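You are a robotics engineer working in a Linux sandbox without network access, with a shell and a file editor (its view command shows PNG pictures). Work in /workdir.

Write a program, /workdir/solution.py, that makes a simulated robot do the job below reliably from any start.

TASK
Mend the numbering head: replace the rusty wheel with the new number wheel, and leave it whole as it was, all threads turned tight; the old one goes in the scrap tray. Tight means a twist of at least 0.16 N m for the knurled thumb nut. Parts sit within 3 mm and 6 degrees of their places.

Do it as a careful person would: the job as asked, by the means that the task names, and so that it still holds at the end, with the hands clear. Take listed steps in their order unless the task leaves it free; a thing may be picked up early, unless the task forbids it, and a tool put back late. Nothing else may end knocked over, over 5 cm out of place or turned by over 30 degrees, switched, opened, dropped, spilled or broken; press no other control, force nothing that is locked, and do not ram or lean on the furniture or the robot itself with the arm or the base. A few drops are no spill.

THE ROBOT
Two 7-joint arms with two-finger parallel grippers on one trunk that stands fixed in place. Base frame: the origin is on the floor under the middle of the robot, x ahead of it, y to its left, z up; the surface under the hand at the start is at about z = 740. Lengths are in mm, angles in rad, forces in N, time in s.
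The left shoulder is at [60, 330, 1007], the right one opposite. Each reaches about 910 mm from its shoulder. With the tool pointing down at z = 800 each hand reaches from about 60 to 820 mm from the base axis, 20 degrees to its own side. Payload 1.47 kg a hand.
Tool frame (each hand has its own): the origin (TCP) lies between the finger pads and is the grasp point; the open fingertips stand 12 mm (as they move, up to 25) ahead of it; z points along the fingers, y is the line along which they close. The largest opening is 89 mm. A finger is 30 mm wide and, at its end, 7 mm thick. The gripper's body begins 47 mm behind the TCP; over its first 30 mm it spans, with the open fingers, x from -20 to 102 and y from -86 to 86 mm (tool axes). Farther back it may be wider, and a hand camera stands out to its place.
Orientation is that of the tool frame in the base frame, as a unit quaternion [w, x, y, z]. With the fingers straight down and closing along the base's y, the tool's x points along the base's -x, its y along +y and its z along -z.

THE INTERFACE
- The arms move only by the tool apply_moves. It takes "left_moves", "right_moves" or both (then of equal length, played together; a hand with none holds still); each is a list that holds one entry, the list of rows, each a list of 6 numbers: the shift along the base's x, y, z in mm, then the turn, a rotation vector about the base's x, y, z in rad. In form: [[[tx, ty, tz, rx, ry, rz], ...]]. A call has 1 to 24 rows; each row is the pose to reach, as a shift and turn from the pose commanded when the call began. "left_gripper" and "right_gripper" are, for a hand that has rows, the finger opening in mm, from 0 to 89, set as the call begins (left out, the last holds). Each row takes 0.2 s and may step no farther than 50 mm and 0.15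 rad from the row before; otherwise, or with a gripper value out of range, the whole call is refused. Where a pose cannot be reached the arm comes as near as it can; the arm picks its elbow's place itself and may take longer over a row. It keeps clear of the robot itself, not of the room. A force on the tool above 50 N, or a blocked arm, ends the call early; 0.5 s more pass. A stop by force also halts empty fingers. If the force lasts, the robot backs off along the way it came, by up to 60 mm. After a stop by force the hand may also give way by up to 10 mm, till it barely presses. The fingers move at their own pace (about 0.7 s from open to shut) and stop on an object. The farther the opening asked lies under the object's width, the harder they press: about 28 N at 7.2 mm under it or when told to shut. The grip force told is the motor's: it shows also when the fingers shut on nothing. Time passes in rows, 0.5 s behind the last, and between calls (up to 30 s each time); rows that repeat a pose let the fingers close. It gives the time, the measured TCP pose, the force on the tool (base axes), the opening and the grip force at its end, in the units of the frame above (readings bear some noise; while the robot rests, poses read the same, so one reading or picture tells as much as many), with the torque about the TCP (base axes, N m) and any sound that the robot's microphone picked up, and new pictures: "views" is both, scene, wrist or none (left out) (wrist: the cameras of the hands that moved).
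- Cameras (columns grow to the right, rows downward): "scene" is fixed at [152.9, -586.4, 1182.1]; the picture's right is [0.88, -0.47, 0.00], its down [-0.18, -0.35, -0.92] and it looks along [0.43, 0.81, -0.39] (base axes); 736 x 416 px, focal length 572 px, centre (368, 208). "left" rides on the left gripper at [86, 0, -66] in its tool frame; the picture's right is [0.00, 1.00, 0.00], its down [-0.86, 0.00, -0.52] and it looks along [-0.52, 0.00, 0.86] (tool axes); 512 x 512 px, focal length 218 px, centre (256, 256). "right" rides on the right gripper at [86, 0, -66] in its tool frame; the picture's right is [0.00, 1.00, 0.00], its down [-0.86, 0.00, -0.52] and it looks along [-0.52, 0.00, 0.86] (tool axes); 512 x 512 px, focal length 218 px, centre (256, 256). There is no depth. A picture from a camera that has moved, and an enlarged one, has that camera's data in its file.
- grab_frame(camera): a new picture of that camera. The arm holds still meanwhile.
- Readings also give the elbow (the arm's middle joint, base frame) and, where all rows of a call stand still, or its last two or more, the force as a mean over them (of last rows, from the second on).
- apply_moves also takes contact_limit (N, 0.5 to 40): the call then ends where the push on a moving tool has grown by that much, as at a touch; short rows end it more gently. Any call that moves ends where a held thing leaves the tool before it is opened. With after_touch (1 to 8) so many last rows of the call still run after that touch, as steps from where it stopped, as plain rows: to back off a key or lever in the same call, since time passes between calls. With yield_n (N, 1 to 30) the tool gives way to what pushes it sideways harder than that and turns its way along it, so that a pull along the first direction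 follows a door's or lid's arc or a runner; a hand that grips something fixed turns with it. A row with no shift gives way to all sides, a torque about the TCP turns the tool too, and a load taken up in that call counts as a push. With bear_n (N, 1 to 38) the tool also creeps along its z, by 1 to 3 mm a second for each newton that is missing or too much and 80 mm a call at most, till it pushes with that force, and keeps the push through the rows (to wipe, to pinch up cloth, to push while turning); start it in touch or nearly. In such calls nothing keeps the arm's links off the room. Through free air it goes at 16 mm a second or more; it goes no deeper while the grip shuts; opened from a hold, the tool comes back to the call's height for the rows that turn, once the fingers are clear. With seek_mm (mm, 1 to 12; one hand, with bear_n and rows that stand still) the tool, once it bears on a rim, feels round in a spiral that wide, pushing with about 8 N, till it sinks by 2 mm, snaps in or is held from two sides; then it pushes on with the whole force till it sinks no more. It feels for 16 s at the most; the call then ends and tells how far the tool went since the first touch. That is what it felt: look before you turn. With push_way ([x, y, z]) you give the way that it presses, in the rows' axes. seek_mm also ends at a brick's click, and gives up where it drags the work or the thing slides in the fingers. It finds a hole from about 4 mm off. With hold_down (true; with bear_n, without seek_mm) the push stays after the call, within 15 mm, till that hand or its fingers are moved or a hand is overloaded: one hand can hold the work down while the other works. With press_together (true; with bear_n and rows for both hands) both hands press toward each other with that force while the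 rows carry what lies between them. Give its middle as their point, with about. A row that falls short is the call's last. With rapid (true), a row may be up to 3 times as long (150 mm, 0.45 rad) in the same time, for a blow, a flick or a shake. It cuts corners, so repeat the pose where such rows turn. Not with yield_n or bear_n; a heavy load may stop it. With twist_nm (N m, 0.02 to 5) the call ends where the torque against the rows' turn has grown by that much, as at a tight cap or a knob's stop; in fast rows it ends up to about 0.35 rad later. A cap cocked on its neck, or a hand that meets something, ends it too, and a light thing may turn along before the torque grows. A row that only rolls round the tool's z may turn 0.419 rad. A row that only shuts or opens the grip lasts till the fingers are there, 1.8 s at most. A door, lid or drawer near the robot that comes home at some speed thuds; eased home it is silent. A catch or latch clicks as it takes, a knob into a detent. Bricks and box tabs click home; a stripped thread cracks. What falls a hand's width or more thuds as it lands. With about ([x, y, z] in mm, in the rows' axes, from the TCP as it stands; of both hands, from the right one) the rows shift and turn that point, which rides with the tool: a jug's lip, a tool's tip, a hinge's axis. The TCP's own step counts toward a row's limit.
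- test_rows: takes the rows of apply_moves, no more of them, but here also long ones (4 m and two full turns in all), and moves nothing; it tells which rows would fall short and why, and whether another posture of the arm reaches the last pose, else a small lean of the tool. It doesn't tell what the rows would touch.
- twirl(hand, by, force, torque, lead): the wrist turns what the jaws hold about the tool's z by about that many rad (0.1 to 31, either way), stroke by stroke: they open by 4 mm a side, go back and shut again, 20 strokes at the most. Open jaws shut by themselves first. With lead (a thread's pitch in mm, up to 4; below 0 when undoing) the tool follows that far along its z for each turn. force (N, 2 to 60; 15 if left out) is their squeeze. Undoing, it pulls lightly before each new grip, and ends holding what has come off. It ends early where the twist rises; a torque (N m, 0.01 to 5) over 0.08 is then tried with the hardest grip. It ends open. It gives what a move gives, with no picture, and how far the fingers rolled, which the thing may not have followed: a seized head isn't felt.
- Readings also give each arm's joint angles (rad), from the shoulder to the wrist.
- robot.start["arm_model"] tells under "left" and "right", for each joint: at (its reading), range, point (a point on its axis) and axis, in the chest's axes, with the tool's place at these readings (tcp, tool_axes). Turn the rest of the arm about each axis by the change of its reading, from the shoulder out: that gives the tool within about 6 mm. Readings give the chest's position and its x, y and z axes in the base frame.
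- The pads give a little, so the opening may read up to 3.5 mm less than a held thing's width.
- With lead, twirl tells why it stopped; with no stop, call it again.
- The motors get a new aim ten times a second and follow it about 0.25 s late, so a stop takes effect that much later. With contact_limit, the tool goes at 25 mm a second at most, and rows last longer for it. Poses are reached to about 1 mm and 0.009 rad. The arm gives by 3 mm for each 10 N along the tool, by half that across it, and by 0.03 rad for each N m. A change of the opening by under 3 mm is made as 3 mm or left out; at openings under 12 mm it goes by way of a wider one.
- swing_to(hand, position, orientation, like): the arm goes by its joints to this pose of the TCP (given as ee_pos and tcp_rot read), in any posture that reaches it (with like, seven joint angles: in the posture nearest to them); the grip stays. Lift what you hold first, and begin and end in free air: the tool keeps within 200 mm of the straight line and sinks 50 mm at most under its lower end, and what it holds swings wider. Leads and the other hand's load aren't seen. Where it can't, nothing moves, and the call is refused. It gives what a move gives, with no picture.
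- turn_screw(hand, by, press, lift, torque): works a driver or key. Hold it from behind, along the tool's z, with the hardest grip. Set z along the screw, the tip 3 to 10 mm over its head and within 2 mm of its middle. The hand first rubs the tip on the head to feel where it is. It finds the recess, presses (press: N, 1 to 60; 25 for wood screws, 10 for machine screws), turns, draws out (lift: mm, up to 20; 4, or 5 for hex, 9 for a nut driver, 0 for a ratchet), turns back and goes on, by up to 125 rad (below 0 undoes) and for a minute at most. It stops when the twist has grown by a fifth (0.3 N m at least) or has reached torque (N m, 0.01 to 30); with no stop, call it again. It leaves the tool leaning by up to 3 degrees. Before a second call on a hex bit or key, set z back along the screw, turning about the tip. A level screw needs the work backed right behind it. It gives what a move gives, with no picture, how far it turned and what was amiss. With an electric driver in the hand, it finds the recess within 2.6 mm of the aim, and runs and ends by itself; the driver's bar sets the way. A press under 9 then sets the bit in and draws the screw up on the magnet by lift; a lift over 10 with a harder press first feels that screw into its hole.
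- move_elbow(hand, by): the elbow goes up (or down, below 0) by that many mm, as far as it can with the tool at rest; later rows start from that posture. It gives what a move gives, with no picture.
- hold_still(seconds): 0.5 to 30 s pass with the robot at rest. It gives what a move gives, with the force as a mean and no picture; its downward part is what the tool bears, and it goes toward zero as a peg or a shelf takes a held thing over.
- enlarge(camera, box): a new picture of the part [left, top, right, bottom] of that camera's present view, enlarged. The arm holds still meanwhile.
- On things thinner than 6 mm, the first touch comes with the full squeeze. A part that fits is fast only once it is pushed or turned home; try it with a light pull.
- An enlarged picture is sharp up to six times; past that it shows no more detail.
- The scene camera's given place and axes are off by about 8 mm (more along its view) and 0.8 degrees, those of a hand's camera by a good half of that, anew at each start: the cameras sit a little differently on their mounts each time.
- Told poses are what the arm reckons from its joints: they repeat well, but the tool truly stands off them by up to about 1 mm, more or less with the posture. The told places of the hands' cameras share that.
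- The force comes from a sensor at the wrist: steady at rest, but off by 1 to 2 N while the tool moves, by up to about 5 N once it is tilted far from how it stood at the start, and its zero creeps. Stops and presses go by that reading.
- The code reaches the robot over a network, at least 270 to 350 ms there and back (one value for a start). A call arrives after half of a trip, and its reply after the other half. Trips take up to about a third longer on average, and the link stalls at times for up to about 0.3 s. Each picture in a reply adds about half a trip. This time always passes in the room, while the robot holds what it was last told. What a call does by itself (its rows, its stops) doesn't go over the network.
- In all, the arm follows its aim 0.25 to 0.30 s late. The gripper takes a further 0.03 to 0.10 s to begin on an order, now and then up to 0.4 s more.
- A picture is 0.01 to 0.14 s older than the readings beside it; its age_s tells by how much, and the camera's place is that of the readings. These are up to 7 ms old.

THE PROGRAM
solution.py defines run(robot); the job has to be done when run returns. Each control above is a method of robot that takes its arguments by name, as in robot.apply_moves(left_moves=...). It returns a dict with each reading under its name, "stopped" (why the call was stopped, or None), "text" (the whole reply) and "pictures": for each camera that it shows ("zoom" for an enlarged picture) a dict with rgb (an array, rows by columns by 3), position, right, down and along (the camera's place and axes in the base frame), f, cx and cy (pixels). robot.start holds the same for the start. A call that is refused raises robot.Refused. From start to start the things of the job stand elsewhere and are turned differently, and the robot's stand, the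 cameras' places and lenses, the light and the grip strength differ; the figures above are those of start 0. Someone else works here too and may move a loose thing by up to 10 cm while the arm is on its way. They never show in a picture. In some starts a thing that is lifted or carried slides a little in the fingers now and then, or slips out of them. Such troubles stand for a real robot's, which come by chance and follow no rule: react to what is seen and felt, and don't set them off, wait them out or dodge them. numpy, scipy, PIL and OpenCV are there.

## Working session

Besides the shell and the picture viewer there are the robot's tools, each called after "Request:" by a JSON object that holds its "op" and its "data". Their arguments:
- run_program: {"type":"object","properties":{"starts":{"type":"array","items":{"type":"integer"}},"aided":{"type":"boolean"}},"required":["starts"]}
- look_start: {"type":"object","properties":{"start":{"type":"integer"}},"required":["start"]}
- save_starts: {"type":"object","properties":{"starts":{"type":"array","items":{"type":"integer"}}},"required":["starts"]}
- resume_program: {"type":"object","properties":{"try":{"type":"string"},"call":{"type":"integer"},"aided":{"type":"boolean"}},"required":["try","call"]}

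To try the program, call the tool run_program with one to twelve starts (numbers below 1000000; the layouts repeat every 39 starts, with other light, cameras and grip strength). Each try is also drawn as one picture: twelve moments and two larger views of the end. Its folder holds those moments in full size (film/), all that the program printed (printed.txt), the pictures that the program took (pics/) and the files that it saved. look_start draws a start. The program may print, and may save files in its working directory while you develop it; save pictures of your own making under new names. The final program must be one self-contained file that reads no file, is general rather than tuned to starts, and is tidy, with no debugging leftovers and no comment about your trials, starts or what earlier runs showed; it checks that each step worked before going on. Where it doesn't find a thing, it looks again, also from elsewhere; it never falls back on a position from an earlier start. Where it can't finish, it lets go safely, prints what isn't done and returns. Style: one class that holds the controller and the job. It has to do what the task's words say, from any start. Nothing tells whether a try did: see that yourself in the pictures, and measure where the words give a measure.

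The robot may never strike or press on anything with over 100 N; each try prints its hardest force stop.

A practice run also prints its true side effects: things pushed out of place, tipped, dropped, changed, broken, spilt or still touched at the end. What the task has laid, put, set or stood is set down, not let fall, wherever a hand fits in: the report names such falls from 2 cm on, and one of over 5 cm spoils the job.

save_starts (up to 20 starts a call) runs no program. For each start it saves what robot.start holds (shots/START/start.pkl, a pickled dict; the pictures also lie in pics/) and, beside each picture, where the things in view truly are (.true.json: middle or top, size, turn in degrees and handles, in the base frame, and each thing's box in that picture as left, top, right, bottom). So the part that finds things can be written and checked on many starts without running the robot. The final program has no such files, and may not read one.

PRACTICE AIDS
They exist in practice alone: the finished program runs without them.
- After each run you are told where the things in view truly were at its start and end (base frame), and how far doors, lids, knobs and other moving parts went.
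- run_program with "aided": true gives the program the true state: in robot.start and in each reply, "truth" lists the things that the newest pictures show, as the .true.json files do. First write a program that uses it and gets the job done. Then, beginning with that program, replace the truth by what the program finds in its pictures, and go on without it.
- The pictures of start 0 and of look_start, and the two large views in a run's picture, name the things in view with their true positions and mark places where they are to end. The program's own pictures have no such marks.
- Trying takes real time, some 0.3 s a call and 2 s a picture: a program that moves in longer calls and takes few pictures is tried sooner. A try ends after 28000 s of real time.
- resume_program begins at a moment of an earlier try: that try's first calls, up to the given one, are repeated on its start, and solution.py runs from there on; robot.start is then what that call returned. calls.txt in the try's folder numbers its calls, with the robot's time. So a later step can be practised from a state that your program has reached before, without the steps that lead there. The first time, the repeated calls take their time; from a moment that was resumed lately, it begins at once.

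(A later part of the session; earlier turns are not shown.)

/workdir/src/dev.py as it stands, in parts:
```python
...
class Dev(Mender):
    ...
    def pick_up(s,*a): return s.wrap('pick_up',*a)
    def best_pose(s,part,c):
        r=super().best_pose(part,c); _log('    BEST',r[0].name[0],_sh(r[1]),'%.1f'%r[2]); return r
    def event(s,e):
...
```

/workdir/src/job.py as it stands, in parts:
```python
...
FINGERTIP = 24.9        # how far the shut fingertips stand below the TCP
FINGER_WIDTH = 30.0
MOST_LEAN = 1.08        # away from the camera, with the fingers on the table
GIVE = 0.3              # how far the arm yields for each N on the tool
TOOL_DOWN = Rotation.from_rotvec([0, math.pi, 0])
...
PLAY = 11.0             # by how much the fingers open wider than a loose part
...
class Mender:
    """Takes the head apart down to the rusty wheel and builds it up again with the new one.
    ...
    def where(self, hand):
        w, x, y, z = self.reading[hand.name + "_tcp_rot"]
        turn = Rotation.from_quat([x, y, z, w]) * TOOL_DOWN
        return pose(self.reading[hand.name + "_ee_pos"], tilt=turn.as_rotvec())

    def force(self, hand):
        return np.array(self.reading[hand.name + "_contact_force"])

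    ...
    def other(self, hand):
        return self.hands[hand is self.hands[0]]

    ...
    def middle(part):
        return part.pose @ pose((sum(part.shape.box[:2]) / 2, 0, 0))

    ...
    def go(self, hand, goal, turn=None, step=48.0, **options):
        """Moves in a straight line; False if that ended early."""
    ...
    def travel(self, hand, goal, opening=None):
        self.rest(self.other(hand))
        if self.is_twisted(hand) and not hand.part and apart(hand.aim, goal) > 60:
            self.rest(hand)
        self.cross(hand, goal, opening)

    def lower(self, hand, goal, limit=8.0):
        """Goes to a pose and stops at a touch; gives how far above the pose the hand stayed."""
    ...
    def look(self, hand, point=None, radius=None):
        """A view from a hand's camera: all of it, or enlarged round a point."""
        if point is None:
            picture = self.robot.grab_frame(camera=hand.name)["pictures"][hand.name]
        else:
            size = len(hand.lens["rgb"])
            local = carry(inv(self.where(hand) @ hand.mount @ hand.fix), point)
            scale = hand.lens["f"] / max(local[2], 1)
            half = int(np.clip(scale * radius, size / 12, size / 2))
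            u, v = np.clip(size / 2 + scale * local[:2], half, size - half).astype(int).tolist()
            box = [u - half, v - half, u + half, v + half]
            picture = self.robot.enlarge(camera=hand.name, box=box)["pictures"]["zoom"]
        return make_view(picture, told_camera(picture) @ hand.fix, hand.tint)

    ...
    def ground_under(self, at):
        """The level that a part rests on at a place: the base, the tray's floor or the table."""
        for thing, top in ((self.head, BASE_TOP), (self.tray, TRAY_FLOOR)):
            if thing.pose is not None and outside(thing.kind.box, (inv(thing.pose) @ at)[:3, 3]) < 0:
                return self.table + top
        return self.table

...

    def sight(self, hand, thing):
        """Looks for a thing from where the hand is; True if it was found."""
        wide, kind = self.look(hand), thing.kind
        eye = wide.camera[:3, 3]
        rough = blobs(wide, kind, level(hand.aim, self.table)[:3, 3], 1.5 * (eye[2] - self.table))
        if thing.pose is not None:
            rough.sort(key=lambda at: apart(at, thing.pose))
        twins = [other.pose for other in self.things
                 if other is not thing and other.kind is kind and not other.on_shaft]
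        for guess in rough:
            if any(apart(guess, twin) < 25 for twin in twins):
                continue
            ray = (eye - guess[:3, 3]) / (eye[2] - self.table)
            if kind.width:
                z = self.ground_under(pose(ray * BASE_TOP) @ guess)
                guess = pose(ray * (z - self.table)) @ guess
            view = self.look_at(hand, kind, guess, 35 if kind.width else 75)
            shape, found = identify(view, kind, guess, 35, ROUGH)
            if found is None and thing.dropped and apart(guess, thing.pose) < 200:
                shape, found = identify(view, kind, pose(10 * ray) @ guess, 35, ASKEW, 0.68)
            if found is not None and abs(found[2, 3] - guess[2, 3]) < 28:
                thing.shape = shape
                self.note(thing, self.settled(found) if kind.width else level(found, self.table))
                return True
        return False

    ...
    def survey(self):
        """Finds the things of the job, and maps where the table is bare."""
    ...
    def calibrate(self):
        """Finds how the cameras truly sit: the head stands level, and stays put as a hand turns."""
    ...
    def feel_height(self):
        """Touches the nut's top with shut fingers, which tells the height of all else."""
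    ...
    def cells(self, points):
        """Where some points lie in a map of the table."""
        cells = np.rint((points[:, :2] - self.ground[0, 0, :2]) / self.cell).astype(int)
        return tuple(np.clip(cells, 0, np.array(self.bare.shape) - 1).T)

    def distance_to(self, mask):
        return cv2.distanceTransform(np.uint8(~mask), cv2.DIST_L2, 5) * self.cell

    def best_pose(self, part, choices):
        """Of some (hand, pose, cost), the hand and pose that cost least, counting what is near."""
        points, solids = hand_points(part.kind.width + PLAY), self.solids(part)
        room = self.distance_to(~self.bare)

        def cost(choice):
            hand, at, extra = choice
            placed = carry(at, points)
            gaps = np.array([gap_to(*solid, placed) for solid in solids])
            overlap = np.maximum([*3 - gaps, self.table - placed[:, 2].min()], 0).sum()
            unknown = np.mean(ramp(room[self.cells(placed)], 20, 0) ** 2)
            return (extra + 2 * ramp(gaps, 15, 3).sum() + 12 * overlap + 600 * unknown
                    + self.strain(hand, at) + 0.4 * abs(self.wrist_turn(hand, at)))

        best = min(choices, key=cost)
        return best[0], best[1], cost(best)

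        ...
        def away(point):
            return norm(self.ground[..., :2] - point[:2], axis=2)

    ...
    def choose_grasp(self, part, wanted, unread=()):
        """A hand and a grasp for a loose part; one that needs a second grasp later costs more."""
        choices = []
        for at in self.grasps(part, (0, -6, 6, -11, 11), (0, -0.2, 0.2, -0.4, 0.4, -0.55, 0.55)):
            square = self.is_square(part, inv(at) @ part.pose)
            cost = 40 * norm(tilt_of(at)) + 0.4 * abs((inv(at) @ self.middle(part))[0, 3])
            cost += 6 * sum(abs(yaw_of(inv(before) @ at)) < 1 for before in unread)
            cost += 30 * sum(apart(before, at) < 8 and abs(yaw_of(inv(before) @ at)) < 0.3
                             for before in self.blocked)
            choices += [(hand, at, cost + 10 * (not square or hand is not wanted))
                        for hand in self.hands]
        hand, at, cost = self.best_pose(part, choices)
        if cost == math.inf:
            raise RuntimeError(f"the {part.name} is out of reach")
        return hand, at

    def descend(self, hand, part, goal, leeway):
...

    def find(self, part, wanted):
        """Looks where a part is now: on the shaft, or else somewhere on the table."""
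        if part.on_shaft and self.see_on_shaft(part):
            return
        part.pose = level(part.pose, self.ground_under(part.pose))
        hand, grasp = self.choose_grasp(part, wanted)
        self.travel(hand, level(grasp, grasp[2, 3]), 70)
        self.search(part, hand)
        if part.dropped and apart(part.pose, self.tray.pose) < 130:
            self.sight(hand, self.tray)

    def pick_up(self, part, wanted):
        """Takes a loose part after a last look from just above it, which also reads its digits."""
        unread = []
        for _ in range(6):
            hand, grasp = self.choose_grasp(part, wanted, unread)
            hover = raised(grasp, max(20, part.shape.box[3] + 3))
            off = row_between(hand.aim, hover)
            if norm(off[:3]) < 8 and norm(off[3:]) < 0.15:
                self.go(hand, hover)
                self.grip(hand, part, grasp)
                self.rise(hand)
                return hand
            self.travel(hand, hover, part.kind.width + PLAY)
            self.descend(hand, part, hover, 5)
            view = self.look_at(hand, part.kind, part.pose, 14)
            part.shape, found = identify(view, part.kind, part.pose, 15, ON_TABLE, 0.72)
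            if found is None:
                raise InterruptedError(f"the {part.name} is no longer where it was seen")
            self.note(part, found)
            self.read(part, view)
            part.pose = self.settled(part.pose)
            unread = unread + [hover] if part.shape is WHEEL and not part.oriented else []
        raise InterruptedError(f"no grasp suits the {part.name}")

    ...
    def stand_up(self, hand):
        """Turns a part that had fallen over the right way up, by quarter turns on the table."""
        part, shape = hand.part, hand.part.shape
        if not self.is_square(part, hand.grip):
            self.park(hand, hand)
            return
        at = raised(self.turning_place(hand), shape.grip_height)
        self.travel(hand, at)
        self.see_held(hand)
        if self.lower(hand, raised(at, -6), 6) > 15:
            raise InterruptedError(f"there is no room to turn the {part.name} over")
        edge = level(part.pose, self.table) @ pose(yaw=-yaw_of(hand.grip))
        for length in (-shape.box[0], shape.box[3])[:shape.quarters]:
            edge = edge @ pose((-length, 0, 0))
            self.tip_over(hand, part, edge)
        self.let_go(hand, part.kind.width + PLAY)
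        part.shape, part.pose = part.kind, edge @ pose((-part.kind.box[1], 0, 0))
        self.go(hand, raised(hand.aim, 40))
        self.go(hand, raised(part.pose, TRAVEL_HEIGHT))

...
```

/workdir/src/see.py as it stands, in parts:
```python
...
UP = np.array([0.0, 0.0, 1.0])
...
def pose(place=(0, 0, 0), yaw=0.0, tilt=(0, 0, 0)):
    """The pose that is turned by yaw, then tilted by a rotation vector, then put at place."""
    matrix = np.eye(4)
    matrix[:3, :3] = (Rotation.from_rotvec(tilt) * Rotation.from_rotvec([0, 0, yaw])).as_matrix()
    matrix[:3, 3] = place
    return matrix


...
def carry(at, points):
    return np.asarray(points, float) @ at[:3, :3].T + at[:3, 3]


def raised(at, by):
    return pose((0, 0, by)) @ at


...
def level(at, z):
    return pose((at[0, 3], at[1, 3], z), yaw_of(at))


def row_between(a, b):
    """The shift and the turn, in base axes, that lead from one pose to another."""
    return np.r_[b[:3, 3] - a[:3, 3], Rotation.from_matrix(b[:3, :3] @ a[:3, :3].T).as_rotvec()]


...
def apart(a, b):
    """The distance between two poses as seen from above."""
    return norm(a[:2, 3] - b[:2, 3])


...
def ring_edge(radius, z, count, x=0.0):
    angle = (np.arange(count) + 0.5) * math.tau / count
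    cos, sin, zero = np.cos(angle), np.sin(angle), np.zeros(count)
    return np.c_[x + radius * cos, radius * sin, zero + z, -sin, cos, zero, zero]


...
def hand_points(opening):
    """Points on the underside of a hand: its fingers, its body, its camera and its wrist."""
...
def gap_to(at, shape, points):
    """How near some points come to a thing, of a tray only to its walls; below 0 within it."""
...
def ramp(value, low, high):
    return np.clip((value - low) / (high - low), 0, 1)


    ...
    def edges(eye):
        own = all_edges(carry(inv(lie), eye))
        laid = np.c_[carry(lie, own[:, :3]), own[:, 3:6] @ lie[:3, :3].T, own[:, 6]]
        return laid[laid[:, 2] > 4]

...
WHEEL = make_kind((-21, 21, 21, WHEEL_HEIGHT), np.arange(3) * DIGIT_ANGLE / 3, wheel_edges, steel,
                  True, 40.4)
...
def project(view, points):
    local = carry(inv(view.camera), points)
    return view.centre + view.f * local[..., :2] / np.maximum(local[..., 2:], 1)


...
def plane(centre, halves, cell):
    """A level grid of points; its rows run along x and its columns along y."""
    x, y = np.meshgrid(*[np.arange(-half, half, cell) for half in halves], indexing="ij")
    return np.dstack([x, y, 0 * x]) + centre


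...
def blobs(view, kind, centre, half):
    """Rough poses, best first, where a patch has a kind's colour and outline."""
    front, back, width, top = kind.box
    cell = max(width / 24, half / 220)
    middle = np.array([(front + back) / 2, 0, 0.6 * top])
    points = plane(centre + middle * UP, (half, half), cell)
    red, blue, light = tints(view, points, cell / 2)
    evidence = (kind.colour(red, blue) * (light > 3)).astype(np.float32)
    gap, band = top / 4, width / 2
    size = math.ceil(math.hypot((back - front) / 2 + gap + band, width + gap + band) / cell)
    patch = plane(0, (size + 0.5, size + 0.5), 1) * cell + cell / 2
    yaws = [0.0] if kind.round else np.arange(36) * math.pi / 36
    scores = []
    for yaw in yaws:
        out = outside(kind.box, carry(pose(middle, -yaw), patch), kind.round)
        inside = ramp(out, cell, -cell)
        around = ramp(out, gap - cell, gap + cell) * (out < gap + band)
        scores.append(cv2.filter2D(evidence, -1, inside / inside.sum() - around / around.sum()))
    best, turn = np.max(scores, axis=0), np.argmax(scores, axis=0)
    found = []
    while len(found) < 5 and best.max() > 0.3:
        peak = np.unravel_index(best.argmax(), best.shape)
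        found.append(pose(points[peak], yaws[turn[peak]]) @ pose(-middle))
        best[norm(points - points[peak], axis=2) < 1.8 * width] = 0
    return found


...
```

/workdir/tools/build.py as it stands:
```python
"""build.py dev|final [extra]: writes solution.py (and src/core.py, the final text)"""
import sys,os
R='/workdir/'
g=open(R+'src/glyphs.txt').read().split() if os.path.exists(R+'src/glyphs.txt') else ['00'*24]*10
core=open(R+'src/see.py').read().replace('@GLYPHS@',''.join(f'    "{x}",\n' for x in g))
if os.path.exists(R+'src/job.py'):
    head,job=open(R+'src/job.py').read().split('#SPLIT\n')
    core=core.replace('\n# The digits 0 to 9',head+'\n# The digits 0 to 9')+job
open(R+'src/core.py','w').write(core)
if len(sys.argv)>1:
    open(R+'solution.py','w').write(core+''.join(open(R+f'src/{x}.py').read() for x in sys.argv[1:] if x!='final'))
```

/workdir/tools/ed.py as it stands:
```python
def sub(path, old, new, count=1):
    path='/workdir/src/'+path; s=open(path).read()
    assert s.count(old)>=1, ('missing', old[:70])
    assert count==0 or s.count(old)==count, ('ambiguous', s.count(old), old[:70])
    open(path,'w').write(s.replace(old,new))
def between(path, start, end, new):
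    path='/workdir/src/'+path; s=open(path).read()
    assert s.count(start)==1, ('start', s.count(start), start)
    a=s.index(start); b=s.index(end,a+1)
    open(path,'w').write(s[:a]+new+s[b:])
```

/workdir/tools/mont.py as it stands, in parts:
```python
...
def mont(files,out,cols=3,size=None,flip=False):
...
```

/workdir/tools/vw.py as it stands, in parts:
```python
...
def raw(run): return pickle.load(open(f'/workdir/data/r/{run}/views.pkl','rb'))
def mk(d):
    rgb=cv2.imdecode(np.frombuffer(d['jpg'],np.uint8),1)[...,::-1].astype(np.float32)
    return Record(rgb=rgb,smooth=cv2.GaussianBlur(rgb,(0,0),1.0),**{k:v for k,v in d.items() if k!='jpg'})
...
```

```bash
cd /workdir && python3 - <<'E'
import sys,re; sys.path.insert(0,'tools')
from ed import *
sub('see.py','while len(found) < 5 and','while len(found) < 30 and')
import os; os.system('python3 tools/build.py')
from vw import *
ground=plane([600,0,740],(480,900),4.); ims=[]
for run,xy,n in (('020_13',(481,174),13),('020_1',(276,-220),13),('018_8',(623,-255),0)):
  D=raw(run); R=D['views']; W=[p for p,v in enumerate(R) if v['stack'].endswith('search>sight')][-n:] if n else [33,35,37,41]
  far=cv2.distanceTransform(np.uint8(~D['bare']),cv2.DIST_L2,5)*4; ims.append(np.dstack([D['bare']*255]*3).astype(np.uint8))
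  ok=lambda x: far[tuple(np.clip(np.rint((x[:2,3]-ground[0,0,:2])/4).astype(int),0,np.array(far.shape)-1))]<30
  out=[]
  for p in W:
    w=mk(R[p]); u=project(w,[*xy,760])
    if u.min()<0 or u.max()>512: continue
    o=[]
    for k in (WHEEL,WHEEL.fallen[1]):
        b=blobs(w,k,level(R[p]['hand'],740)[:3,3],1.5*(w.camera[2,3]-740)); n0=len(b); b=[x for x in b if ok(x)]; o.append('%s/%d/%d'%([i for i,x in enumerate(b) if norm(x[:2,3]-xy)<45],len(b),n0))
    out.append(' '.join(o))
  print(run,' | '.join(out))
mont(ims,'view/a1.png',3,240)
E
```

```text
020_13 [5]/7/12 [1]/13/30 | [8]/19/20 [5]/27/30 | [6]/19/30 [1]/23/30 | [13]/24/28 [5]/29/30 | [11]/24/30 [3]/26/30 | [13]/14/30 [2]/13/30 | [6]/15/20 [3]/21/30 | [7]/24/30 [5]/26/30
020_1 []/11/17 [5]/20/30 | []/15/24 [3]/21/30 | []/10/18 [3]/19/30 | [6]/23/29 [2]/27/30 | [6]/25/30 [2]/23/30 | []/14/30 [1]/17/30
018_8 [4]/9/9 [2]/25/25 | [2]/6/8 [0]/24/30 | [7]/10/10 [2]/20/25 | [7]/11/11 [5]/21/21
```

View /workdir/view/a1.png

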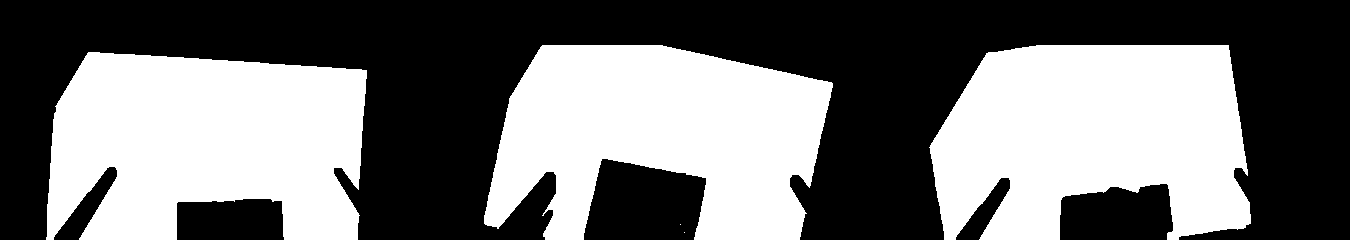

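```bash
cd /workdir && python3 - <<'E'
import sys; sys.path.insert(0,'tools')
from ed import *
S='see.py'; J='job.py'
between(J,'    def sight(self','''            ray = (eye - guess''','''    def spot(self, hand, thing):
        """Rough poses, the likeliest first, at which a hand's camera may be showing a thing."""
        wide, kind = self.look(hand), thing.kind
        area = level(hand.aim, self.table)[:3, 3], 1.5 * (wide.camera[2, 3] - self.table)
        twins = [other.pose for other in self.things
                 if other is not thing and other.kind is kind and not other.on_shaft]
        rough = []
        for shape in (kind, *kind.fallen[1:]) if thing.dropped else (kind,):
            seen = [at for at in blobs(wide, shape, *area) if not thing.dropped
                    or project(wide, at[:3, 3])[1] < FINGERS_IN_VIEW * len(wide.rgb)]
            rough += [at for at in seen[:5] if all(apart(at, known) > 25 for known in twins + rough)]
        return rough if thing.pose is None else sorted(rough, key=lambda at: apart(at, thing.pose))

    def sight(self, hand, thing):
        """Looks for a thing from where the hand is; True if it was found."""
        kind, eye = thing.kind, self.camera(hand)[:3, 3]
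        for guess in self.spot(hand, thing):
''')
sub(J,"carry(inv(self.where(hand) @ hand.mount @ hand.fix), point)","carry(inv(self.camera(hand)), point)")
sub(J,"    def force(self, hand):","    def camera(self, hand):\n        return self.where(hand) @ hand.mount @ hand.fix\n\n    def force(self, hand):")
sub(J,"FINGER_WIDTH = 30.0\n","FINGER_WIDTH = 30.0\nFINGERS_IN_VIEW = 0.56  # the share of a hand camera's picture that lies above them\n")
sub(J,"def best_pose(self, part, choices):","def best_pose(self, part, choices, shut=False):")
sub(J,"points, solids = hand_points(part.kind.width + PLAY), self.solids(part)\n        room = self.distance_to(~self.bare)","points = hand_points(0 if shut else part.kind.width + PLAY)\n        solids, room = self.solids(part), self.distance_to(~self.bare)")
sub(J,'''            raise RuntimeError(f"the {part.name} is out of reach")
        return hand, at
''','''            raise RuntimeError(f"the {part.name} is out of reach")
        return hand, at, cost
''')
sub(J,"hand, grasp = self.choose_grasp(part, wanted)\n","hand, grasp, _ = self.choose_grasp(part, wanted)\n")
sub(J,'''            hand, grasp = self.choose_grasp(part, wanted, unread)
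''','''            hand, grasp, cost = self.choose_grasp(part, wanted, unread)
            cost += 30 * sum(apart(before, grasp) < 30 for before in self.blocked)
            if part.dropped and part.shape.quarters != 1 and cost > 80:
                self.drag_free(part)
                raise InterruptedError(f"the {part.name} is hemmed in")
''')
sub(J,'''    def find(self, part''','''    def way_out(self, part):
        """The shift along the ground that brings a part most into the open."""
        outline = carry(part.pose, part.shape.edges(1000 * UP)[:, :3] * [1, 1, 0.4])
        solids, room = self.solids(part), self.distance_to(~self.bare)

        def cost(shift):
            gaps = np.array([[gap_to(*solid, outline + share * shift) for solid in solids]
                             for share in np.linspace(0.1, 1, 10)])
            fall = self.ground_under(part.pose) - self.ground_under(pose(shift) @ part.pose)
            return (np.maximum(-gaps, 0).sum() / 10 + ramp(gaps[-1], 25, 0).sum() + abs(fall)
                    + 3 * ramp(room[self.cells(outline + shift)], 60, 0).mean())

        return min(np.vstack([ring_edge(far, 0, 72)[:, :3] for far in (25, 50)]), key=cost)

    def drag_free(self, part):
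        """Presses shut fingers lightly on a part that they can't get round, and slides it away."""
        top = carry(self.middle(part), part.shape.box[3] * UP) + FINGERTIP * UP
        hand, press, _ = self.best_pose(part, [
            (hand, pose(top, k * math.tau / 24), 0) for hand, k in product(self.hands, range(24))
        ], shut=True)
        shift = self.way_out(part)
        self.travel(hand, press, 0)
        if self.lower(hand, raised(press, -4), 5) < 10:
            self.go(hand, raised(hand.aim, -2.5))
            self.go(hand, pose(shift) @ hand.aim, contact_limit=15)
        self.blocked.clear()

    def find(self, part''')
sub('dev.py',"def best_pose(s,part,c):\n        r=super().best_pose(part,c)","def best_pose(s,part,c,**k):\n        r=super().best_pose(part,c,**k)")
E
cat > src/exp1.py <<'E'

class Exp(Dev):
    def tr(s,hand,part):
        t=[t for t in s.robot.grab_frame(camera=hand.name).get('truth',[]) if 'new' in t['name']]
        return [(t['centre'],t['tilt']) for t in t]
    def get(s,part):
        for _ in range(7):
            try:
                s.find(part,s.worker); hand=s.pick_up(part,s.worker); print('saw',part.shape.quarters,end=' ')
                if part.shape is part.kind: return hand
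                s.stand_up(hand)
            except InterruptedError as e: print(e,end='; ')
    def upset(s,hand,part,q):
        part.shape=Record(**{**vars(part.kind),'quarters':q}); s.see_held=lambda h:True
        try: Mender.stand_up(s,hand)
        except InterruptedError as e: print('(',e,')')
        finally: del s.see_held; part.shape=part.kind; part.dropped=True
        print('| upset',q,end=' ')
    def mend(s):
        s.survey(); s.calibrate(); s.feel_height(); part=s.new; hand=s.worker
        s.find(part,hand); a=part.pose; print(s.way_out(part),end=' '); s.drag_free(part); s.find(part,hand); print('dragged',row_between(a,part.pose)[:2])
        for q in (1,2,1,2):
            s.upset(s.get(part),part,q)
        s.get(part); print(); _D.events.clear()
Dev=Exp
E
python3 tools/build.py dev exp1 && python3 -c "import solution"
```

```text
(no output)
```

Request:
{"op": "run_program", "data": {"starts": [3,8,13], "aided": true}}

```text
start 3: the program ran to its end; ended at 656 s after 305 calls; force stops 0; side effects: none; picture: runs/021_start3/film.png
truly, at the start (base frame, mm): numbering head stand middle [574.0, -139.0, 796.0], turned -124.0 degrees; number wheel middle [567.0, -135.0, 778.0], turned -124.0 degrees; number wheel middle [567.0, -135.0, 790.0], turned -124.0 degrees; number wheel middle [567.0, -135.0, 802.0], turned -124.0 degrees; new number wheel middle [618.0, -388.0, 746.0], turned -147.0 degrees; number wheel middle [567.0, -135.0, 826.0], turned -124.0 degrees; end plate middle [580.0, -143.0, 836.0], turned -124.0 degrees; knurled thumb nut middle [567.0, -135.0, 849.0], turned -124.0 degrees; rusty wheel middle [567.0, -135.0, 814.0], turned -124.0 degrees; scrap top [635.0, 99.0, 744.0], turned -76.0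 degrees; scrap tray middle [635.0, 99.0, 751.0], turned -76.0 degrees
truly, at the end (base frame, mm): numbering head stand middle [574.0, -139.0, 796.0], turned -124.0 degrees; number wheel middle [567.0, -135.0, 778.0], turned -124.0 degrees; number wheel middle [567.0, -135.0, 790.0], turned -124.0 degrees; number wheel middle [567.0, -135.0, 802.0], turned -124.0 degrees; new number wheel middle [487.0, -264.0, 746.0], turned -177.0 degrees; number wheel middle [567.0, -135.0, 826.0], turned -124.0 degrees; end plate middle [580.0, -143.0, 836.0], turned -124.0 degrees; knurled thumb nut middle [567.0, -135.0, 849.0], turned -124.0 degrees; rusty wheel middle [567.0, -135.0, 814.0], turned -124.0 degrees; scrap top [635.0, 99.0, 744.0], turned -76.0 degrees
[25.   1.1  0. ] dragged [19.2  0.7]
saw 0 | upset 1 saw 1 saw 0 | upset 2 the new wheel is no longer where it was seen; saw 2 the fingers missed the new wheel; saw 0 | upset 1 saw 1 saw 0 | upset 2 saw 2 the fingers missed the new wheel; saw 0 
The head is mended and its nut is tight; the rusty wheel is in the scrap tray.

start 8: the program ran to its end; ended at 813 s after 349 calls; force stops 0; side effects: none; picture: runs/021_start8/film.png
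truly, at the start (base frame, mm): numbering head stand middle [682.0, -52.0, 796.0], turned -108.0 degrees; number wheel middle [674.0, -50.0, 778.0], turned -108.0 degrees; number wheel middle [674.0, -50.0, 790.0], turned -108.0 degrees; number wheel middle [674.0, -50.0, 802.0], turned -108.0 degrees; new number wheel middle [552.0, -229.0, 746.0], turned -18.0 degrees; number wheel middle [674.0, -50.0, 826.0], turned -108.0 degrees; end plate middle [689.0, -54.0, 836.0], turned -108.0 degrees; knurled thumb nut middle [674.0, -50.0, 849.0], turned -108.0 degrees; rusty wheel middle [674.0, -50.0, 814.0], turned -108.0 degrees; scrap top [615.0, 108.0, 744.0], turned -82.0 degrees; scrap tray middle [615.0, 108.0, 751.0], turned -82.0 degrees
truly, at the end (base frame, mm): numbering head stand middle [682.0, -52.0, 796.0], turned -108.0 degrees; number wheel middle [674.0, -50.0, 778.0], turned -108.0 degrees; number wheel middle [674.0, -50.0, 790.0], turned -108.0 degrees; number wheel middle [674.0, -50.0, 802.0], turned -108.0 degrees; new number wheel middle [525.0, -29.0, 746.0], turned -165.0 degrees; number wheel middle [674.0, -50.0, 826.0], turned -108.0 degrees; end plate middle [689.0, -54.0, 836.0], turned -108.0 degrees; knurled thumb nut middle [674.0, -50.0, 849.0], turned -108.0 degrees; rusty wheel middle [674.0, -50.0, 814.0], turned -108.0 degrees; scrap top [615.0, 108.0, 744.0], turned -82.0 degrees
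[25.   1.1  0. ] dragged [23.6  2.2]
saw 0 | upset 1 saw 1 saw 0 ( the new wheel slipped from the fingers )
| upset 2 saw 1 saw 0 | upset 1 saw 1 saw 0 | upset 2 saw 2 the fingers missed the new wheel; saw 1 saw 0 
The head is mended and its nut is tight; the rusty wheel is in the scrap tray.

start 13: the program ran to its end; ended at 598 s after 299 calls; force stops 0; side effects: none; picture: runs/021_start13/film.png
truly, at the start (base frame, mm): numbering head stand middle [571.0, -3.0, 796.0], turned -97.0 degrees; number wheel middle [563.0, -3.0, 778.0], turned -97.0 degrees; number wheel middle [563.0, -3.0, 790.0], turned -97.0 degrees; number wheel middle [563.0, -3.0, 802.0], turned -97.0 degrees; new number wheel middle [624.0, -242.0, 746.0], turned 18.0 degrees; number wheel middle [563.0, -3.0, 826.0], turned -97.0 degrees; end plate middle [578.0, -4.0, 836.0], turned -97.0 degrees; knurled thumb nut middle [563.0, -3.0, 849.0], turned -97.0 degrees; rusty wheel middle [563.0, -3.0, 814.0], turned -97.0 degrees; scrap top [743.0, 203.0, 744.0], turned -93.0 degrees; scrap tray middle [743.0, 203.0, 751.0], turned -93.0 degrees
truly, at the end (base frame, mm): numbering head stand middle [571.0, -3.0, 796.0], turned -97.0 degrees; number wheel middle [563.0, -3.0, 778.0], turned -97.0 degrees; number wheel middle [563.0, -3.0, 790.0], turned -97.0 degrees; number wheel middle [563.0, -3.0, 802.0], turned -97.0 degrees; new number wheel middle [539.0, -151.0, 746.0], turned 112.0 degrees; number wheel middle [563.0, -3.0, 826.0], turned -97.0 degrees; end plate middle [578.0, -4.0, 836.0], turned -97.0 degrees; knurled thumb nut middle [563.0, -3.0, 849.0], turned -97.0 degrees; rusty wheel middle [563.0, -3.0, 814.0], turned -97.0 degrees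; scrap top [743.0, 203.0, 744.0], turned -93.0 degrees
[25.   1.1  0. ] dragged [18.8  1.4]
saw 0 | upset 1 saw 1 saw 0 | upset 2 saw 2 saw 0 | upset 1 saw 1 saw 0 | upset 2 saw 2 saw 0 
The head is mended and its nut is tight; the rusty wheel is in the scrap tray.
```

```bash
cd /workdir && python3 tools/build.py final && wc -l solution.py && cat src/see.py
```

```text
1528 solution.py
"""Mends the numbering head: swaps its rusty wheel for the new one and tightens the nut.

Poses are 4 x 4 matrices in the base frame, with their z axis up.  The origin of the head and of
each part lies on the shaft's axis at the thing's foot; x points from the head's front, where the
wheels show 0, to its guide post.  The origin of a hand is its TCP; the fingers close along y and
the camera rides on the -x side.  Lengths are in mm and angles in rad.
"""
import math
from itertools import product
from types import SimpleNamespace as Record

import cv2
import numpy as np
from numpy.linalg import inv, norm
from scipy.spatial.transform import Rotation

# Heights in the head, above the table.
BASE_TOP = 25.0
STACK_FOOT = 32.0
PLATE_FOOT = 92.0
NUT_FOOT = 100.5
SHAFT_TIP = 112.0
NUT_TOP = 117.5
WHEELS = 5
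WHEEL_HEIGHT = 12.0
DIGIT_ANGLE = math.tau / 10
THREAD_LEAD = 1.25 / math.tau
TRAY_FLOOR = 4.0
UP = np.array([0.0, 0.0, 1.0])

# The digits 0 to 9 as they lie on a wheel's rim: 16 rows of 20 bits each.
GLYPHS = (
@GLYPHS@)


# ---------------------------------------------------------------- poses

def pose(place=(0, 0, 0), yaw=0.0, tilt=(0, 0, 0)):
    """The pose that is turned by yaw, then tilted by a rotation vector, then put at place."""
    matrix = np.eye(4)
    matrix[:3, :3] = (Rotation.from_rotvec(tilt) * Rotation.from_rotvec([0, 0, yaw])).as_matrix()
    matrix[:3, 3] = place
    return matrix


def yaw_of(at):
    return math.atan2(at[1, 0] - at[0, 1], at[0, 0] + at[1, 1])


def tilt_of(at):
    return Rotation.from_matrix((at @ pose(yaw=-yaw_of(at)))[:3, :3]).as_rotvec()


def wrap(angle, period=math.tau):
    return (angle + period / 2) % period - period / 2


def carry(at, points):
    return np.asarray(points, float) @ at[:3, :3].T + at[:3, 3]


def raised(at, by):
    return pose((0, 0, by)) @ at


def at_height(at, z):
    return raised(at, z - at[2, 3])


def level(at, z):
    return pose((at[0, 3], at[1, 3], z), yaw_of(at))


def row_between(a, b):
    """The shift and the turn, in base axes, that lead from one pose to another."""
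    return np.r_[b[:3, 3] - a[:3, 3], Rotation.from_matrix(b[:3, :3] @ a[:3, :3].T).as_rotvec()]


def after_row(at, row):
    return pose(at[:3, 3] + row[:3], tilt=row[3:]) @ pose(-at[:3, 3]) @ at


def apart(a, b):
    """The distance between two poses as seen from above."""
    return norm(a[:2, 3] - b[:2, 3])


# ---------------------------------------------------------------- shapes
# An edge model lists, for an eye in the thing's own frame, points on the edges that it sees.
# A row holds the point, the edge's direction, and 1 where the edge is told by its blue alone.

def ring_edge(radius, z, count, x=0.0):
    angle = (np.arange(count) + 0.5) * math.tau / count
    cos, sin, zero = np.cos(angle), np.sin(angle), np.zeros(count)
    return np.c_[x + radius * cos, radius * sin, zero + z, -sin, cos, zero, zero]


def line_edge(a, b, count, blue=0):
    share = np.linspace(0.1, 0.9, count)[:, None]
    return np.c_[a + (b - a) * share, np.tile([*(b - a) / norm(b - a), blue], (count, 1))]


def block_edges(eye, box, foot, fillet, blue=0):
    """The edges of a rounded block; without a foot, only of the sides that face away."""
    front, back, half, top = np.add(box, [fillet, -fillet, -fillet, -fillet])
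    corners = np.array([[front, -half, 0], [back, -half, 0], [back, half, 0], [front, half, 0]])
    edges = []
    for a, b in zip(corners, np.roll(corners, -1, axis=0)):
        outward = np.cross(b - a, UP) / norm(b - a)
        facing = (eye - a) @ outward > 0
        if facing and foot is None:
            continue
        lift = UP * (foot + fillet if facing else top)
        bulge = np.cross(b - a, eye - a - lift)
        shifts = [lift + bulge * np.sign(bulge @ outward) * fillet / norm(bulge)]
        if facing:
            shifts.append(UP * top + (0.93 * UP + 0.37 * outward) * fillet)
        edges += [line_edge(a + shift, b + shift, 22, blue) for shift in shifts]
    return np.vstack(edges)


def rim_edge(z):
    corners = [carry(pose(yaw=k * DIGIT_ANGLE), [21.25, 0, z]) for k in range(11)]
    return np.vstack([line_edge(a, b, 8) for a, b in zip(corners, corners[1:])])


def in_sight(eye, edges, drums):
    """Those edges that no drum (x of its upright axis, radius, foot, top) hides."""
    edges = np.vstack(edges)
    rays = (eye - edges[:, :3]) / norm(eye - edges[:, :3], axis=1, keepdims=True)
    x, y, z = (edges[:, :3] + np.geomspace(0.5, 100, 50)[:, None, None] * rays).T
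    hidden = [(np.hypot(x - axis, y) < radius) & (foot < z) & (z < top)
              for axis, radius, foot, top in drums]
    return edges[~np.any(hidden, axis=(0, 2))]


def wheel_edges(eye):
    return np.vstack([rim_edge(9), ring_edge(4.28, WHEEL_HEIGHT, 32)])


def all_wheel_edges(eye):
    return in_sight(eye, [wheel_edges(eye), rim_edge(0), ring_edge(4.28, 0, 32)],
                    [(0, 20.1, 0, 9), (0, 12, 9, WHEEL_HEIGHT)])


def plate_edges(eye):
    return np.vstack([block_edges(eye, PLATE.box, 0, 0.55), ring_edge(4.65, 8, 24),
                      ring_edge(3.67, 8, 20, x=36.6)])


def nut_edges(eye):
    return np.vstack([ring_edge(14.25, 17, 83), ring_edge(4.29, 17, 40)])


def all_nut_edges(eye):
    side = np.cross(UP, eye) * 14.25 / norm(eye[:2])
    flanks = [line_edge(way * side + 6 * UP, way * side + 17 * UP, 8) for way in (1, -1)]
    rings = [ring_edge(14.25, 6, 83), ring_edge(9, 0, 30), ring_edge(4.29, 0, 40)]
    return in_sight(eye, [nut_edges(eye), *rings, *flanks], [(0, 14, 6, 17), (0, 8.8, 0, 6)])


def stand_edges(eye):
    """The base and the black foot on it, less what the stack and the post may hide."""
    return in_sight(eye, [block_edges(eye, STAND.box, None, 5.6, blue=1),
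                          block_edges(eye, (-26, 47.7, 26, STACK_FOOT), 24.0, 1.2)],
                    [(0, 23, BASE_TOP, NUT_FOOT), (31, 10, BASE_TOP, NUT_FOOT)])


def head_edges(eye):
    return np.vstack([stand_edges(eye), nut_edges(eye) + [0, 0, NUT_FOOT, 0, 0, 0, 0]])


def outside(box, points, is_round=False):
    """How far points lie outside a box's outline, seen from above; below 0 within it."""
    front, back, half, _ = box
    x, y = abs(points[..., 0] - (front + back) / 2), abs(points[..., 1])
    return np.hypot(x, y) - half if is_round else np.maximum(x - (back - front) / 2, y - half)


def leaning(corner, lean):
    """The pose of a hand that leans away from its camera, its fingers' low corner at a place."""
    return pose(corner, tilt=(0, lean, 0)) @ pose((-FINGER_WIDTH / 2 * np.sign(lean), 0, FINGERTIP))


def hand_points(opening):
    """Points on the underside of a hand: its fingers, its body, its camera and its wrist."""
    fingers = [(x, side * (opening / 2 + share * (7 + 0.48 * rise)), rise - 24)
               for x, side, share, rise in product(range(-15, 16, 5), (-1, 1), (0, 0.5, 1),
                                                   (0, 10, 22, 50))]
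    body = [*product(range(-24, 25, 16), range(-80, 81, 20), [47]),
            *product(range(-102, -40, 20), range(-24, 25, 16), [50]),
            *product(range(-40, 61, 20), range(-45, 46, 30), [95])]
    return np.array(fingers + body, float)


def gap_to(at, shape, points):
    """How near some points come to a thing, of a tray only to its walls; below 0 within it."""
    points = carry(inv(at), points)
    beside = outside(shape.box, points, shape.round)
    if shape is TRAY:
        beside = abs(beside + 2) - 3
    return np.maximum(beside, points[:, 2] - shape.box[3] + 2).min()


def ramp(value, low, high):
    return np.clip((value - low) / (high - low), 0, 1)


def steel(red, blue):
    return ramp(np.hypot(red - 0.1, blue - 0.055), 0.09, 0.04)


def rust(red, blue):
    return ramp(red, 0.25, 0.4) * ramp(blue, -0.07, -0.15)


def brass(red, blue):
    return ramp(-blue - red, 0.15, 0.35)


def blue_paint(red, blue):
    return ramp(blue - red, 0.12, 0.22)


def red_paint(red, blue):
    return ramp(red, 0.2, 0.32) * ramp(blue, -0.18, -0.1)


def make_kind(box, turns, edges, colour, is_round=False, width=None, grip_height=25.5):
    """A kind of thing: its box (front, back, half width, top), the turns that are tried for it,
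    its edge model, and how well a tint (red and blue, against the table's) suits it."""
    return Record(box=box, turns=turns, edges=edges, colour=colour, round=is_round, width=width,
                  grip_height=grip_height, quarters=0, fallen=[])


def make_fallen(kind, all_edges, quarters):
    """The shape of a round part that lies on its rim (one quarter turn) or on its top (two)."""
    radius, top = kind.box[2:]
    box = (-top / 2, top / 2, radius, 2 * radius - 1) if quarters == 1 else kind.box
    lie = pose(box[3] / 2 * UP, tilt=(0, quarters * math.pi / 2, 0)) @ pose(-top / 2 * UP)

    def edges(eye):
        own = all_edges(carry(inv(lie), eye))
        laid = np.c_[carry(lie, own[:, :3]), own[:, 3:6] @ lie[:3, :3].T, own[:, 6]]
        return laid[laid[:, 2] > 4]

    turns = np.arange(12) * math.tau / 12 if quarters == 1 else kind.turns
    shape = make_kind(box, turns, edges, kind.colour, quarters == 2, kind.width)
    shape.quarters = quarters
    return shape


WHEEL = make_kind((-21, 21, 21, WHEEL_HEIGHT), np.arange(3) * DIGIT_ANGLE / 3, wheel_edges, steel,
                  True, 40.4)
RUSTY = make_kind(WHEEL.box, WHEEL.turns, wheel_edges, rust, True, WHEEL.width)
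PLATE = make_kind((-18, 48, 18, 8), (0, math.pi), plate_edges, steel, False, 36.0)
NUT = make_kind((-14.5, 14.5, 14.5, 17), (0,), nut_edges, brass, True, 28.4, 29.0)
STAND = make_kind((-47.5, 62.5, 70, BASE_TOP), np.arange(4) * math.pi / 2, stand_edges, blue_paint)
HEAD = make_kind(STAND.box, STAND.turns, head_edges, blue_paint)
COLUMN = make_kind((-26, 48, 26, SHAFT_TIP), (0,), None, steel)
TRAY = make_kind((-50, 50, 60, 22), (0,), None, red_paint)
WHEEL.fallen, RUSTY.fallen, NUT.fallen = (
    [make_fallen(kind, edges, quarters) for quarters in (2, 1)]
    for kind, edges in ((WHEEL, all_wheel_edges), (RUSTY, all_wheel_edges), (NUT, all_nut_edges)))


# ---------------------------------------------------------------- seeing

def make_view(picture, camera, tint):
    """A picture with the pose of its camera (x right, y down, z ahead) and the table's tint."""
    rgb = picture["rgb"].astype(np.float32)
    return Record(rgb=rgb, smooth=cv2.GaussianBlur(rgb, (0, 0), 1.0), camera=camera, tint=tint,
                  f=picture["f"], centre=np.array([picture["cx"], picture["cy"]]) - 0.5)


def told_camera(picture):
    axes = np.c_[picture["right"], picture["down"], picture["along"]]
    return pose(picture["position"], tilt=Rotation.from_matrix(axes).as_rotvec())


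def project(view, points):
    local = carry(inv(view.camera), points)
    return view.centre + view.f * local[..., :2] / np.maximum(local[..., 2:], 1)


def scale_at(view, point):
    """Pixels for each mm at a point."""
    return view.f / norm(point - view.camera[:3, 3])


def sample(image, pixels):
    pixels = np.clip(pixels, -9, 9999).astype(np.float32)
    return cv2.remap(image, pixels[..., 0], pixels[..., 1], cv2.INTER_LINEAR)


def plane(centre, halves, cell):
    """A level grid of points; its rows run along x and its columns along y."""
    x, y = np.meshgrid(*[np.arange(-half, half, cell) for half in halves], indexing="ij")
    return np.dstack([x, y, 0 * x]) + centre


def tints(view, points, blur):
    """Red and blue against green, and the brightness, at some points; blur is in mm."""
    middle = points.reshape(-1, 3).mean(axis=0)
    soft = cv2.GaussianBlur(view.rgb, (0, 0), max(0.7, blur * scale_at(view, middle)))
    red, green, blue = np.moveaxis(sample(soft, project(view, points)) + 6, -1, 0)
    return np.log(red / green) - view.tint[0], np.log(blue / green) - view.tint[1], green - 6


def blobs(view, kind, centre, half):
    """Rough poses, best first, where a patch has a kind's colour and outline."""
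    front, back, width, top = kind.box
    cell = max(width / 24, half / 220)
    middle = np.array([(front + back) / 2, 0, 0.6 * top])
    points = plane(centre + middle * UP, (half, half), cell)
    red, blue, light = tints(view, points, cell / 2)
    evidence = (kind.colour(red, blue) * (light > 3)).astype(np.float32)
    gap, band = top / 4, width / 2
    size = math.ceil(math.hypot((back - front) / 2 + gap + band, width + gap + band) / cell)
    patch = plane(0, (size + 0.5, size + 0.5), 1) * cell + cell / 2
    yaws = [0.0] if kind.round else np.arange(36) * math.pi / 36
    scores = []
    for yaw in yaws:
        out = outside(kind.box, carry(pose(middle, -yaw), patch), kind.round)
        inside = ramp(out, cell, -cell)
        around = ramp(out, gap - cell, gap + cell) * (out < gap + band)
        scores.append(cv2.filter2D(evidence, -1, inside / inside.sum() - around / around.sum()))
    best, turn = np.max(scores, axis=0), np.argmax(scores, axis=0)
    found = []
    while len(found) < 30 and best.max() > 0.3:
        peak = np.unravel_index(best.argmax(), best.shape)
        found.append(pose(points[peak], yaws[turn[peak]]) @ pose(-middle))
        best[norm(points - points[peak], axis=2) < 1.8 * width] = 0
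    return found


def match_edges(view, edges, at, reach):
    """For each model point: the picture's nearest clear edge, its normal, and if there is one."""
    pixels = project(view, carry(at, edges[:, :3]))
    along = project(view, carry(at, edges[:, :3] + 0.1 * edges[:, 3:6])) - pixels
    along /= norm(along, axis=1, keepdims=True) + 1e-9
    normal = along[:, ::-1] * [1, -1]
    steps = np.arange(-reach - 2, reach + 3)
    across = pixels[:, None] + steps[:, None] * normal[:, None]
    profile = sum(sample(view.smooth, across + k * along[:, None]) for k in (-1.5, 0, 1.5)) / 3
    slope = (profile[:, 2:] - profile[:, :-2]) / 2
    slope = np.where(edges[:, 6:], abs(slope @ [-0.7, -1.0, 1.7]), norm(slope, axis=2))
    inner, steps = slope[:, 1:-1], steps[2:-2]
    peaks = (inner >= slope[:, 2:]) & (inner > slope[:, :-2])
    merit = peaks * np.sqrt(inner) * np.exp(-0.85 * (steps / reach) ** 2)
    row, k = np.arange(len(edges)), merit.argmax(axis=1)
    before, peak, after = slope[row, k], slope[row, k + 1], slope[row, k + 2]
    fine = np.clip((before - after) / np.minimum(2 * (before - 2 * peak + after), -1e-6), -0.5, 0.5)
    shown = (across.min(axis=(1, 2)) > 2) & (across.max(axis=(1, 2)) < len(view.rgb) - 3)
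    clear = (merit[row, k] > 0) & (peak > max(2.5, 2.2 * np.percentile(slope, 20)))
    return pixels + (steps[k] + fine)[:, None] * normal, normal, shown & clear, shown


def fit(view, kind, guess, slack):
    """Draws a guess onto the picture's edges.

    slack tells how far the guess may be off: sideways, in height, in tilt and in yaw.
    """
    prior = np.diag(np.array(slack, float)[[0, 0, 1, 2, 2, 3]] ** -2)
    change, at = np.zeros(6), guess
    edges = kind.edges(carry(inv(at), view.camera[:3, 3]))
    for reach in (16, 12, 9, 7, 5, 4, 3, 3):
        target, normal, good, _ = match_edges(view, edges, at, reach)
        points = edges[:, :3]
        nudges = [0, *np.eye(3), *(np.cross(axis, points) for axis in np.eye(3))]
        moved = project(view, carry(at, [points + 1e-4 * nudge for nudge in nudges]))
        miss, *others = ((moved - target) * normal).sum(axis=2)[:, good] * 3 / reach
        slopes = (np.array(others) - miss) / 1e-4
        step = np.zeros(6)
        for _ in range(6):
            weighted = slopes / (1 + (miss + step @ slopes) ** 2) ** 2
            step = -np.linalg.solve(weighted @ slopes.T + prior, weighted @ miss + prior @ change)
        change += step
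        at = guess @ pose(change[:3], tilt=change[3:])
        if reach == 7:
            edges = kind.edges(carry(inv(at), view.camera[:3, 3]))
    return at


def agreement(view, kind, at):
    """The share of a thing's edges that the picture shows where they should be."""
    edges = kind.edges(carry(inv(at), view.camera[:3, 3]))
    target, _, good, shown = match_edges(view, edges, at, 6)
    miss = norm(project(view, carry(at, edges[:, :3])) - target, axis=1)
    agree = good & (miss < max(1.0, 0.3 * scale_at(view, at[:3, 3])))
    return agree.sum() / max(shown.sum(), 0.75 * len(edges))


def best_fit(view, kind, guesses, slack, enough=0.6):
    """The best fit from some guesses and from beside them, or None where the thing isn't there."""
    best, quality = None, enough
    shifts = np.diag([slack[0], slack[0], slack[1]]) * 0.8
    for shift in (np.zeros(3), *shifts, *-shifts):
        for guess in guesses:
            at = fit(view, kind, guess @ pose(shift), slack)
            share = agreement(view, kind, at)
            if share > quality:
                best, quality = at, share
        if quality > 0.93:
            break
    return best


def recognise(view, kind, near, within, slack, enough=0.6):
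    """The exact pose of a thing that stands at most that far from a pose, or None."""
    rough = [at for at in blobs(view, kind, near[:3, 3], within + kind.box[1] + 25)
             if apart(at, near) < within]
    if kind is TRAY:
        return rough[0] if rough else None
    places, tilts = [near, *rough], [(0, 0, 0)]
    if slack is ASKEW:
        places = rough[:1] or [near]
        tilts = np.vstack([ring_edge(tilt, 0, 8)[:, :3] for tilt in (0.35, 0.75)])
    middle = pose(((kind.box[0] + kind.box[1]) / 2, 0, kind.box[3] / 2))
    guesses = [at @ middle @ pose(yaw=turn, tilt=tilt) @ inv(middle)
               for at, turn, tilt in product(places, kind.turns, tilts)]
    return best_fit(view, kind, guesses, slack, enough)


def identify(view, kind, near, within, slack, enough=0.6):
    """The shape that a thing shows, upright or fallen over, and its pose; None if it isn't seen."""
    shown, best = kind, recognise(view, kind, near, within, slack, enough)
    for shape in kind.fallen[:1] if slack is ASKEW else kind.fallen:
        to_beat = 0.68 if best is None else agreement(view, shown, best)
        found = recognise(view, shape, near, within, slack, to_beat) if to_beat < 0.88 else None
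        if found is not None:
            eye = carry(inv(found), view.camera[:3, 3])
            if not (shape.quarters == 1 and abs(eye[0]) < 0.25 * norm(eye)):
                shown, best = shape, found
    return shown, best


def digit_face(view, wheel, k):
    """The darkness over the place of a wheel's digit k, at the size of a glyph."""
    angle, z = np.meshgrid(np.linspace(-0.255, 0.255, 60) + k * DIGIT_ANGLE,
                           np.linspace(8.1, 0.9, 48))
    points = carry(wheel, np.dstack([-21.4 * np.cos(angle), -21.4 * np.sin(angle), z]))
    face = sample(view.rgb, project(view, points)).mean(axis=2)
    face = np.clip(face, *np.percentile(face, [10, 60]))
    return -cv2.resize(face, (20, 16), interpolation=cv2.INTER_AREA)


def pattern(image):
    values = np.ravel(image) - np.mean(image)
    return values / (norm(values) + 1e-6)


def read_wheel(view, wheel):
    """Turns a wheel's pose by whole digits till it tallies with those seen; None if unsure."""
    glyphs = np.array([pattern(np.unpackbits(np.frombuffer(bytes.fromhex(glyph), np.uint8)))
                       for glyph in GLYPHS])
    eye = carry(inv(wheel), view.camera[:3, 3])
    facing = math.atan2(-eye[1], -eye[0]) / DIGIT_ANGLE
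    places = math.floor(facing) + np.arange(-1, 3)
    votes = np.average([np.roll(glyphs @ pattern(digit_face(view, wheel, k)), -k) for k in places],
                       axis=0, weights=np.cos((places - facing) * DIGIT_ANGLE) ** 2)
    second, best = np.sort(votes)[-2:]
    if best < 0.55 or best - second < 0.06:
        return None
    return wheel @ pose(yaw=-votes.argmax() * DIGIT_ANGLE)
```

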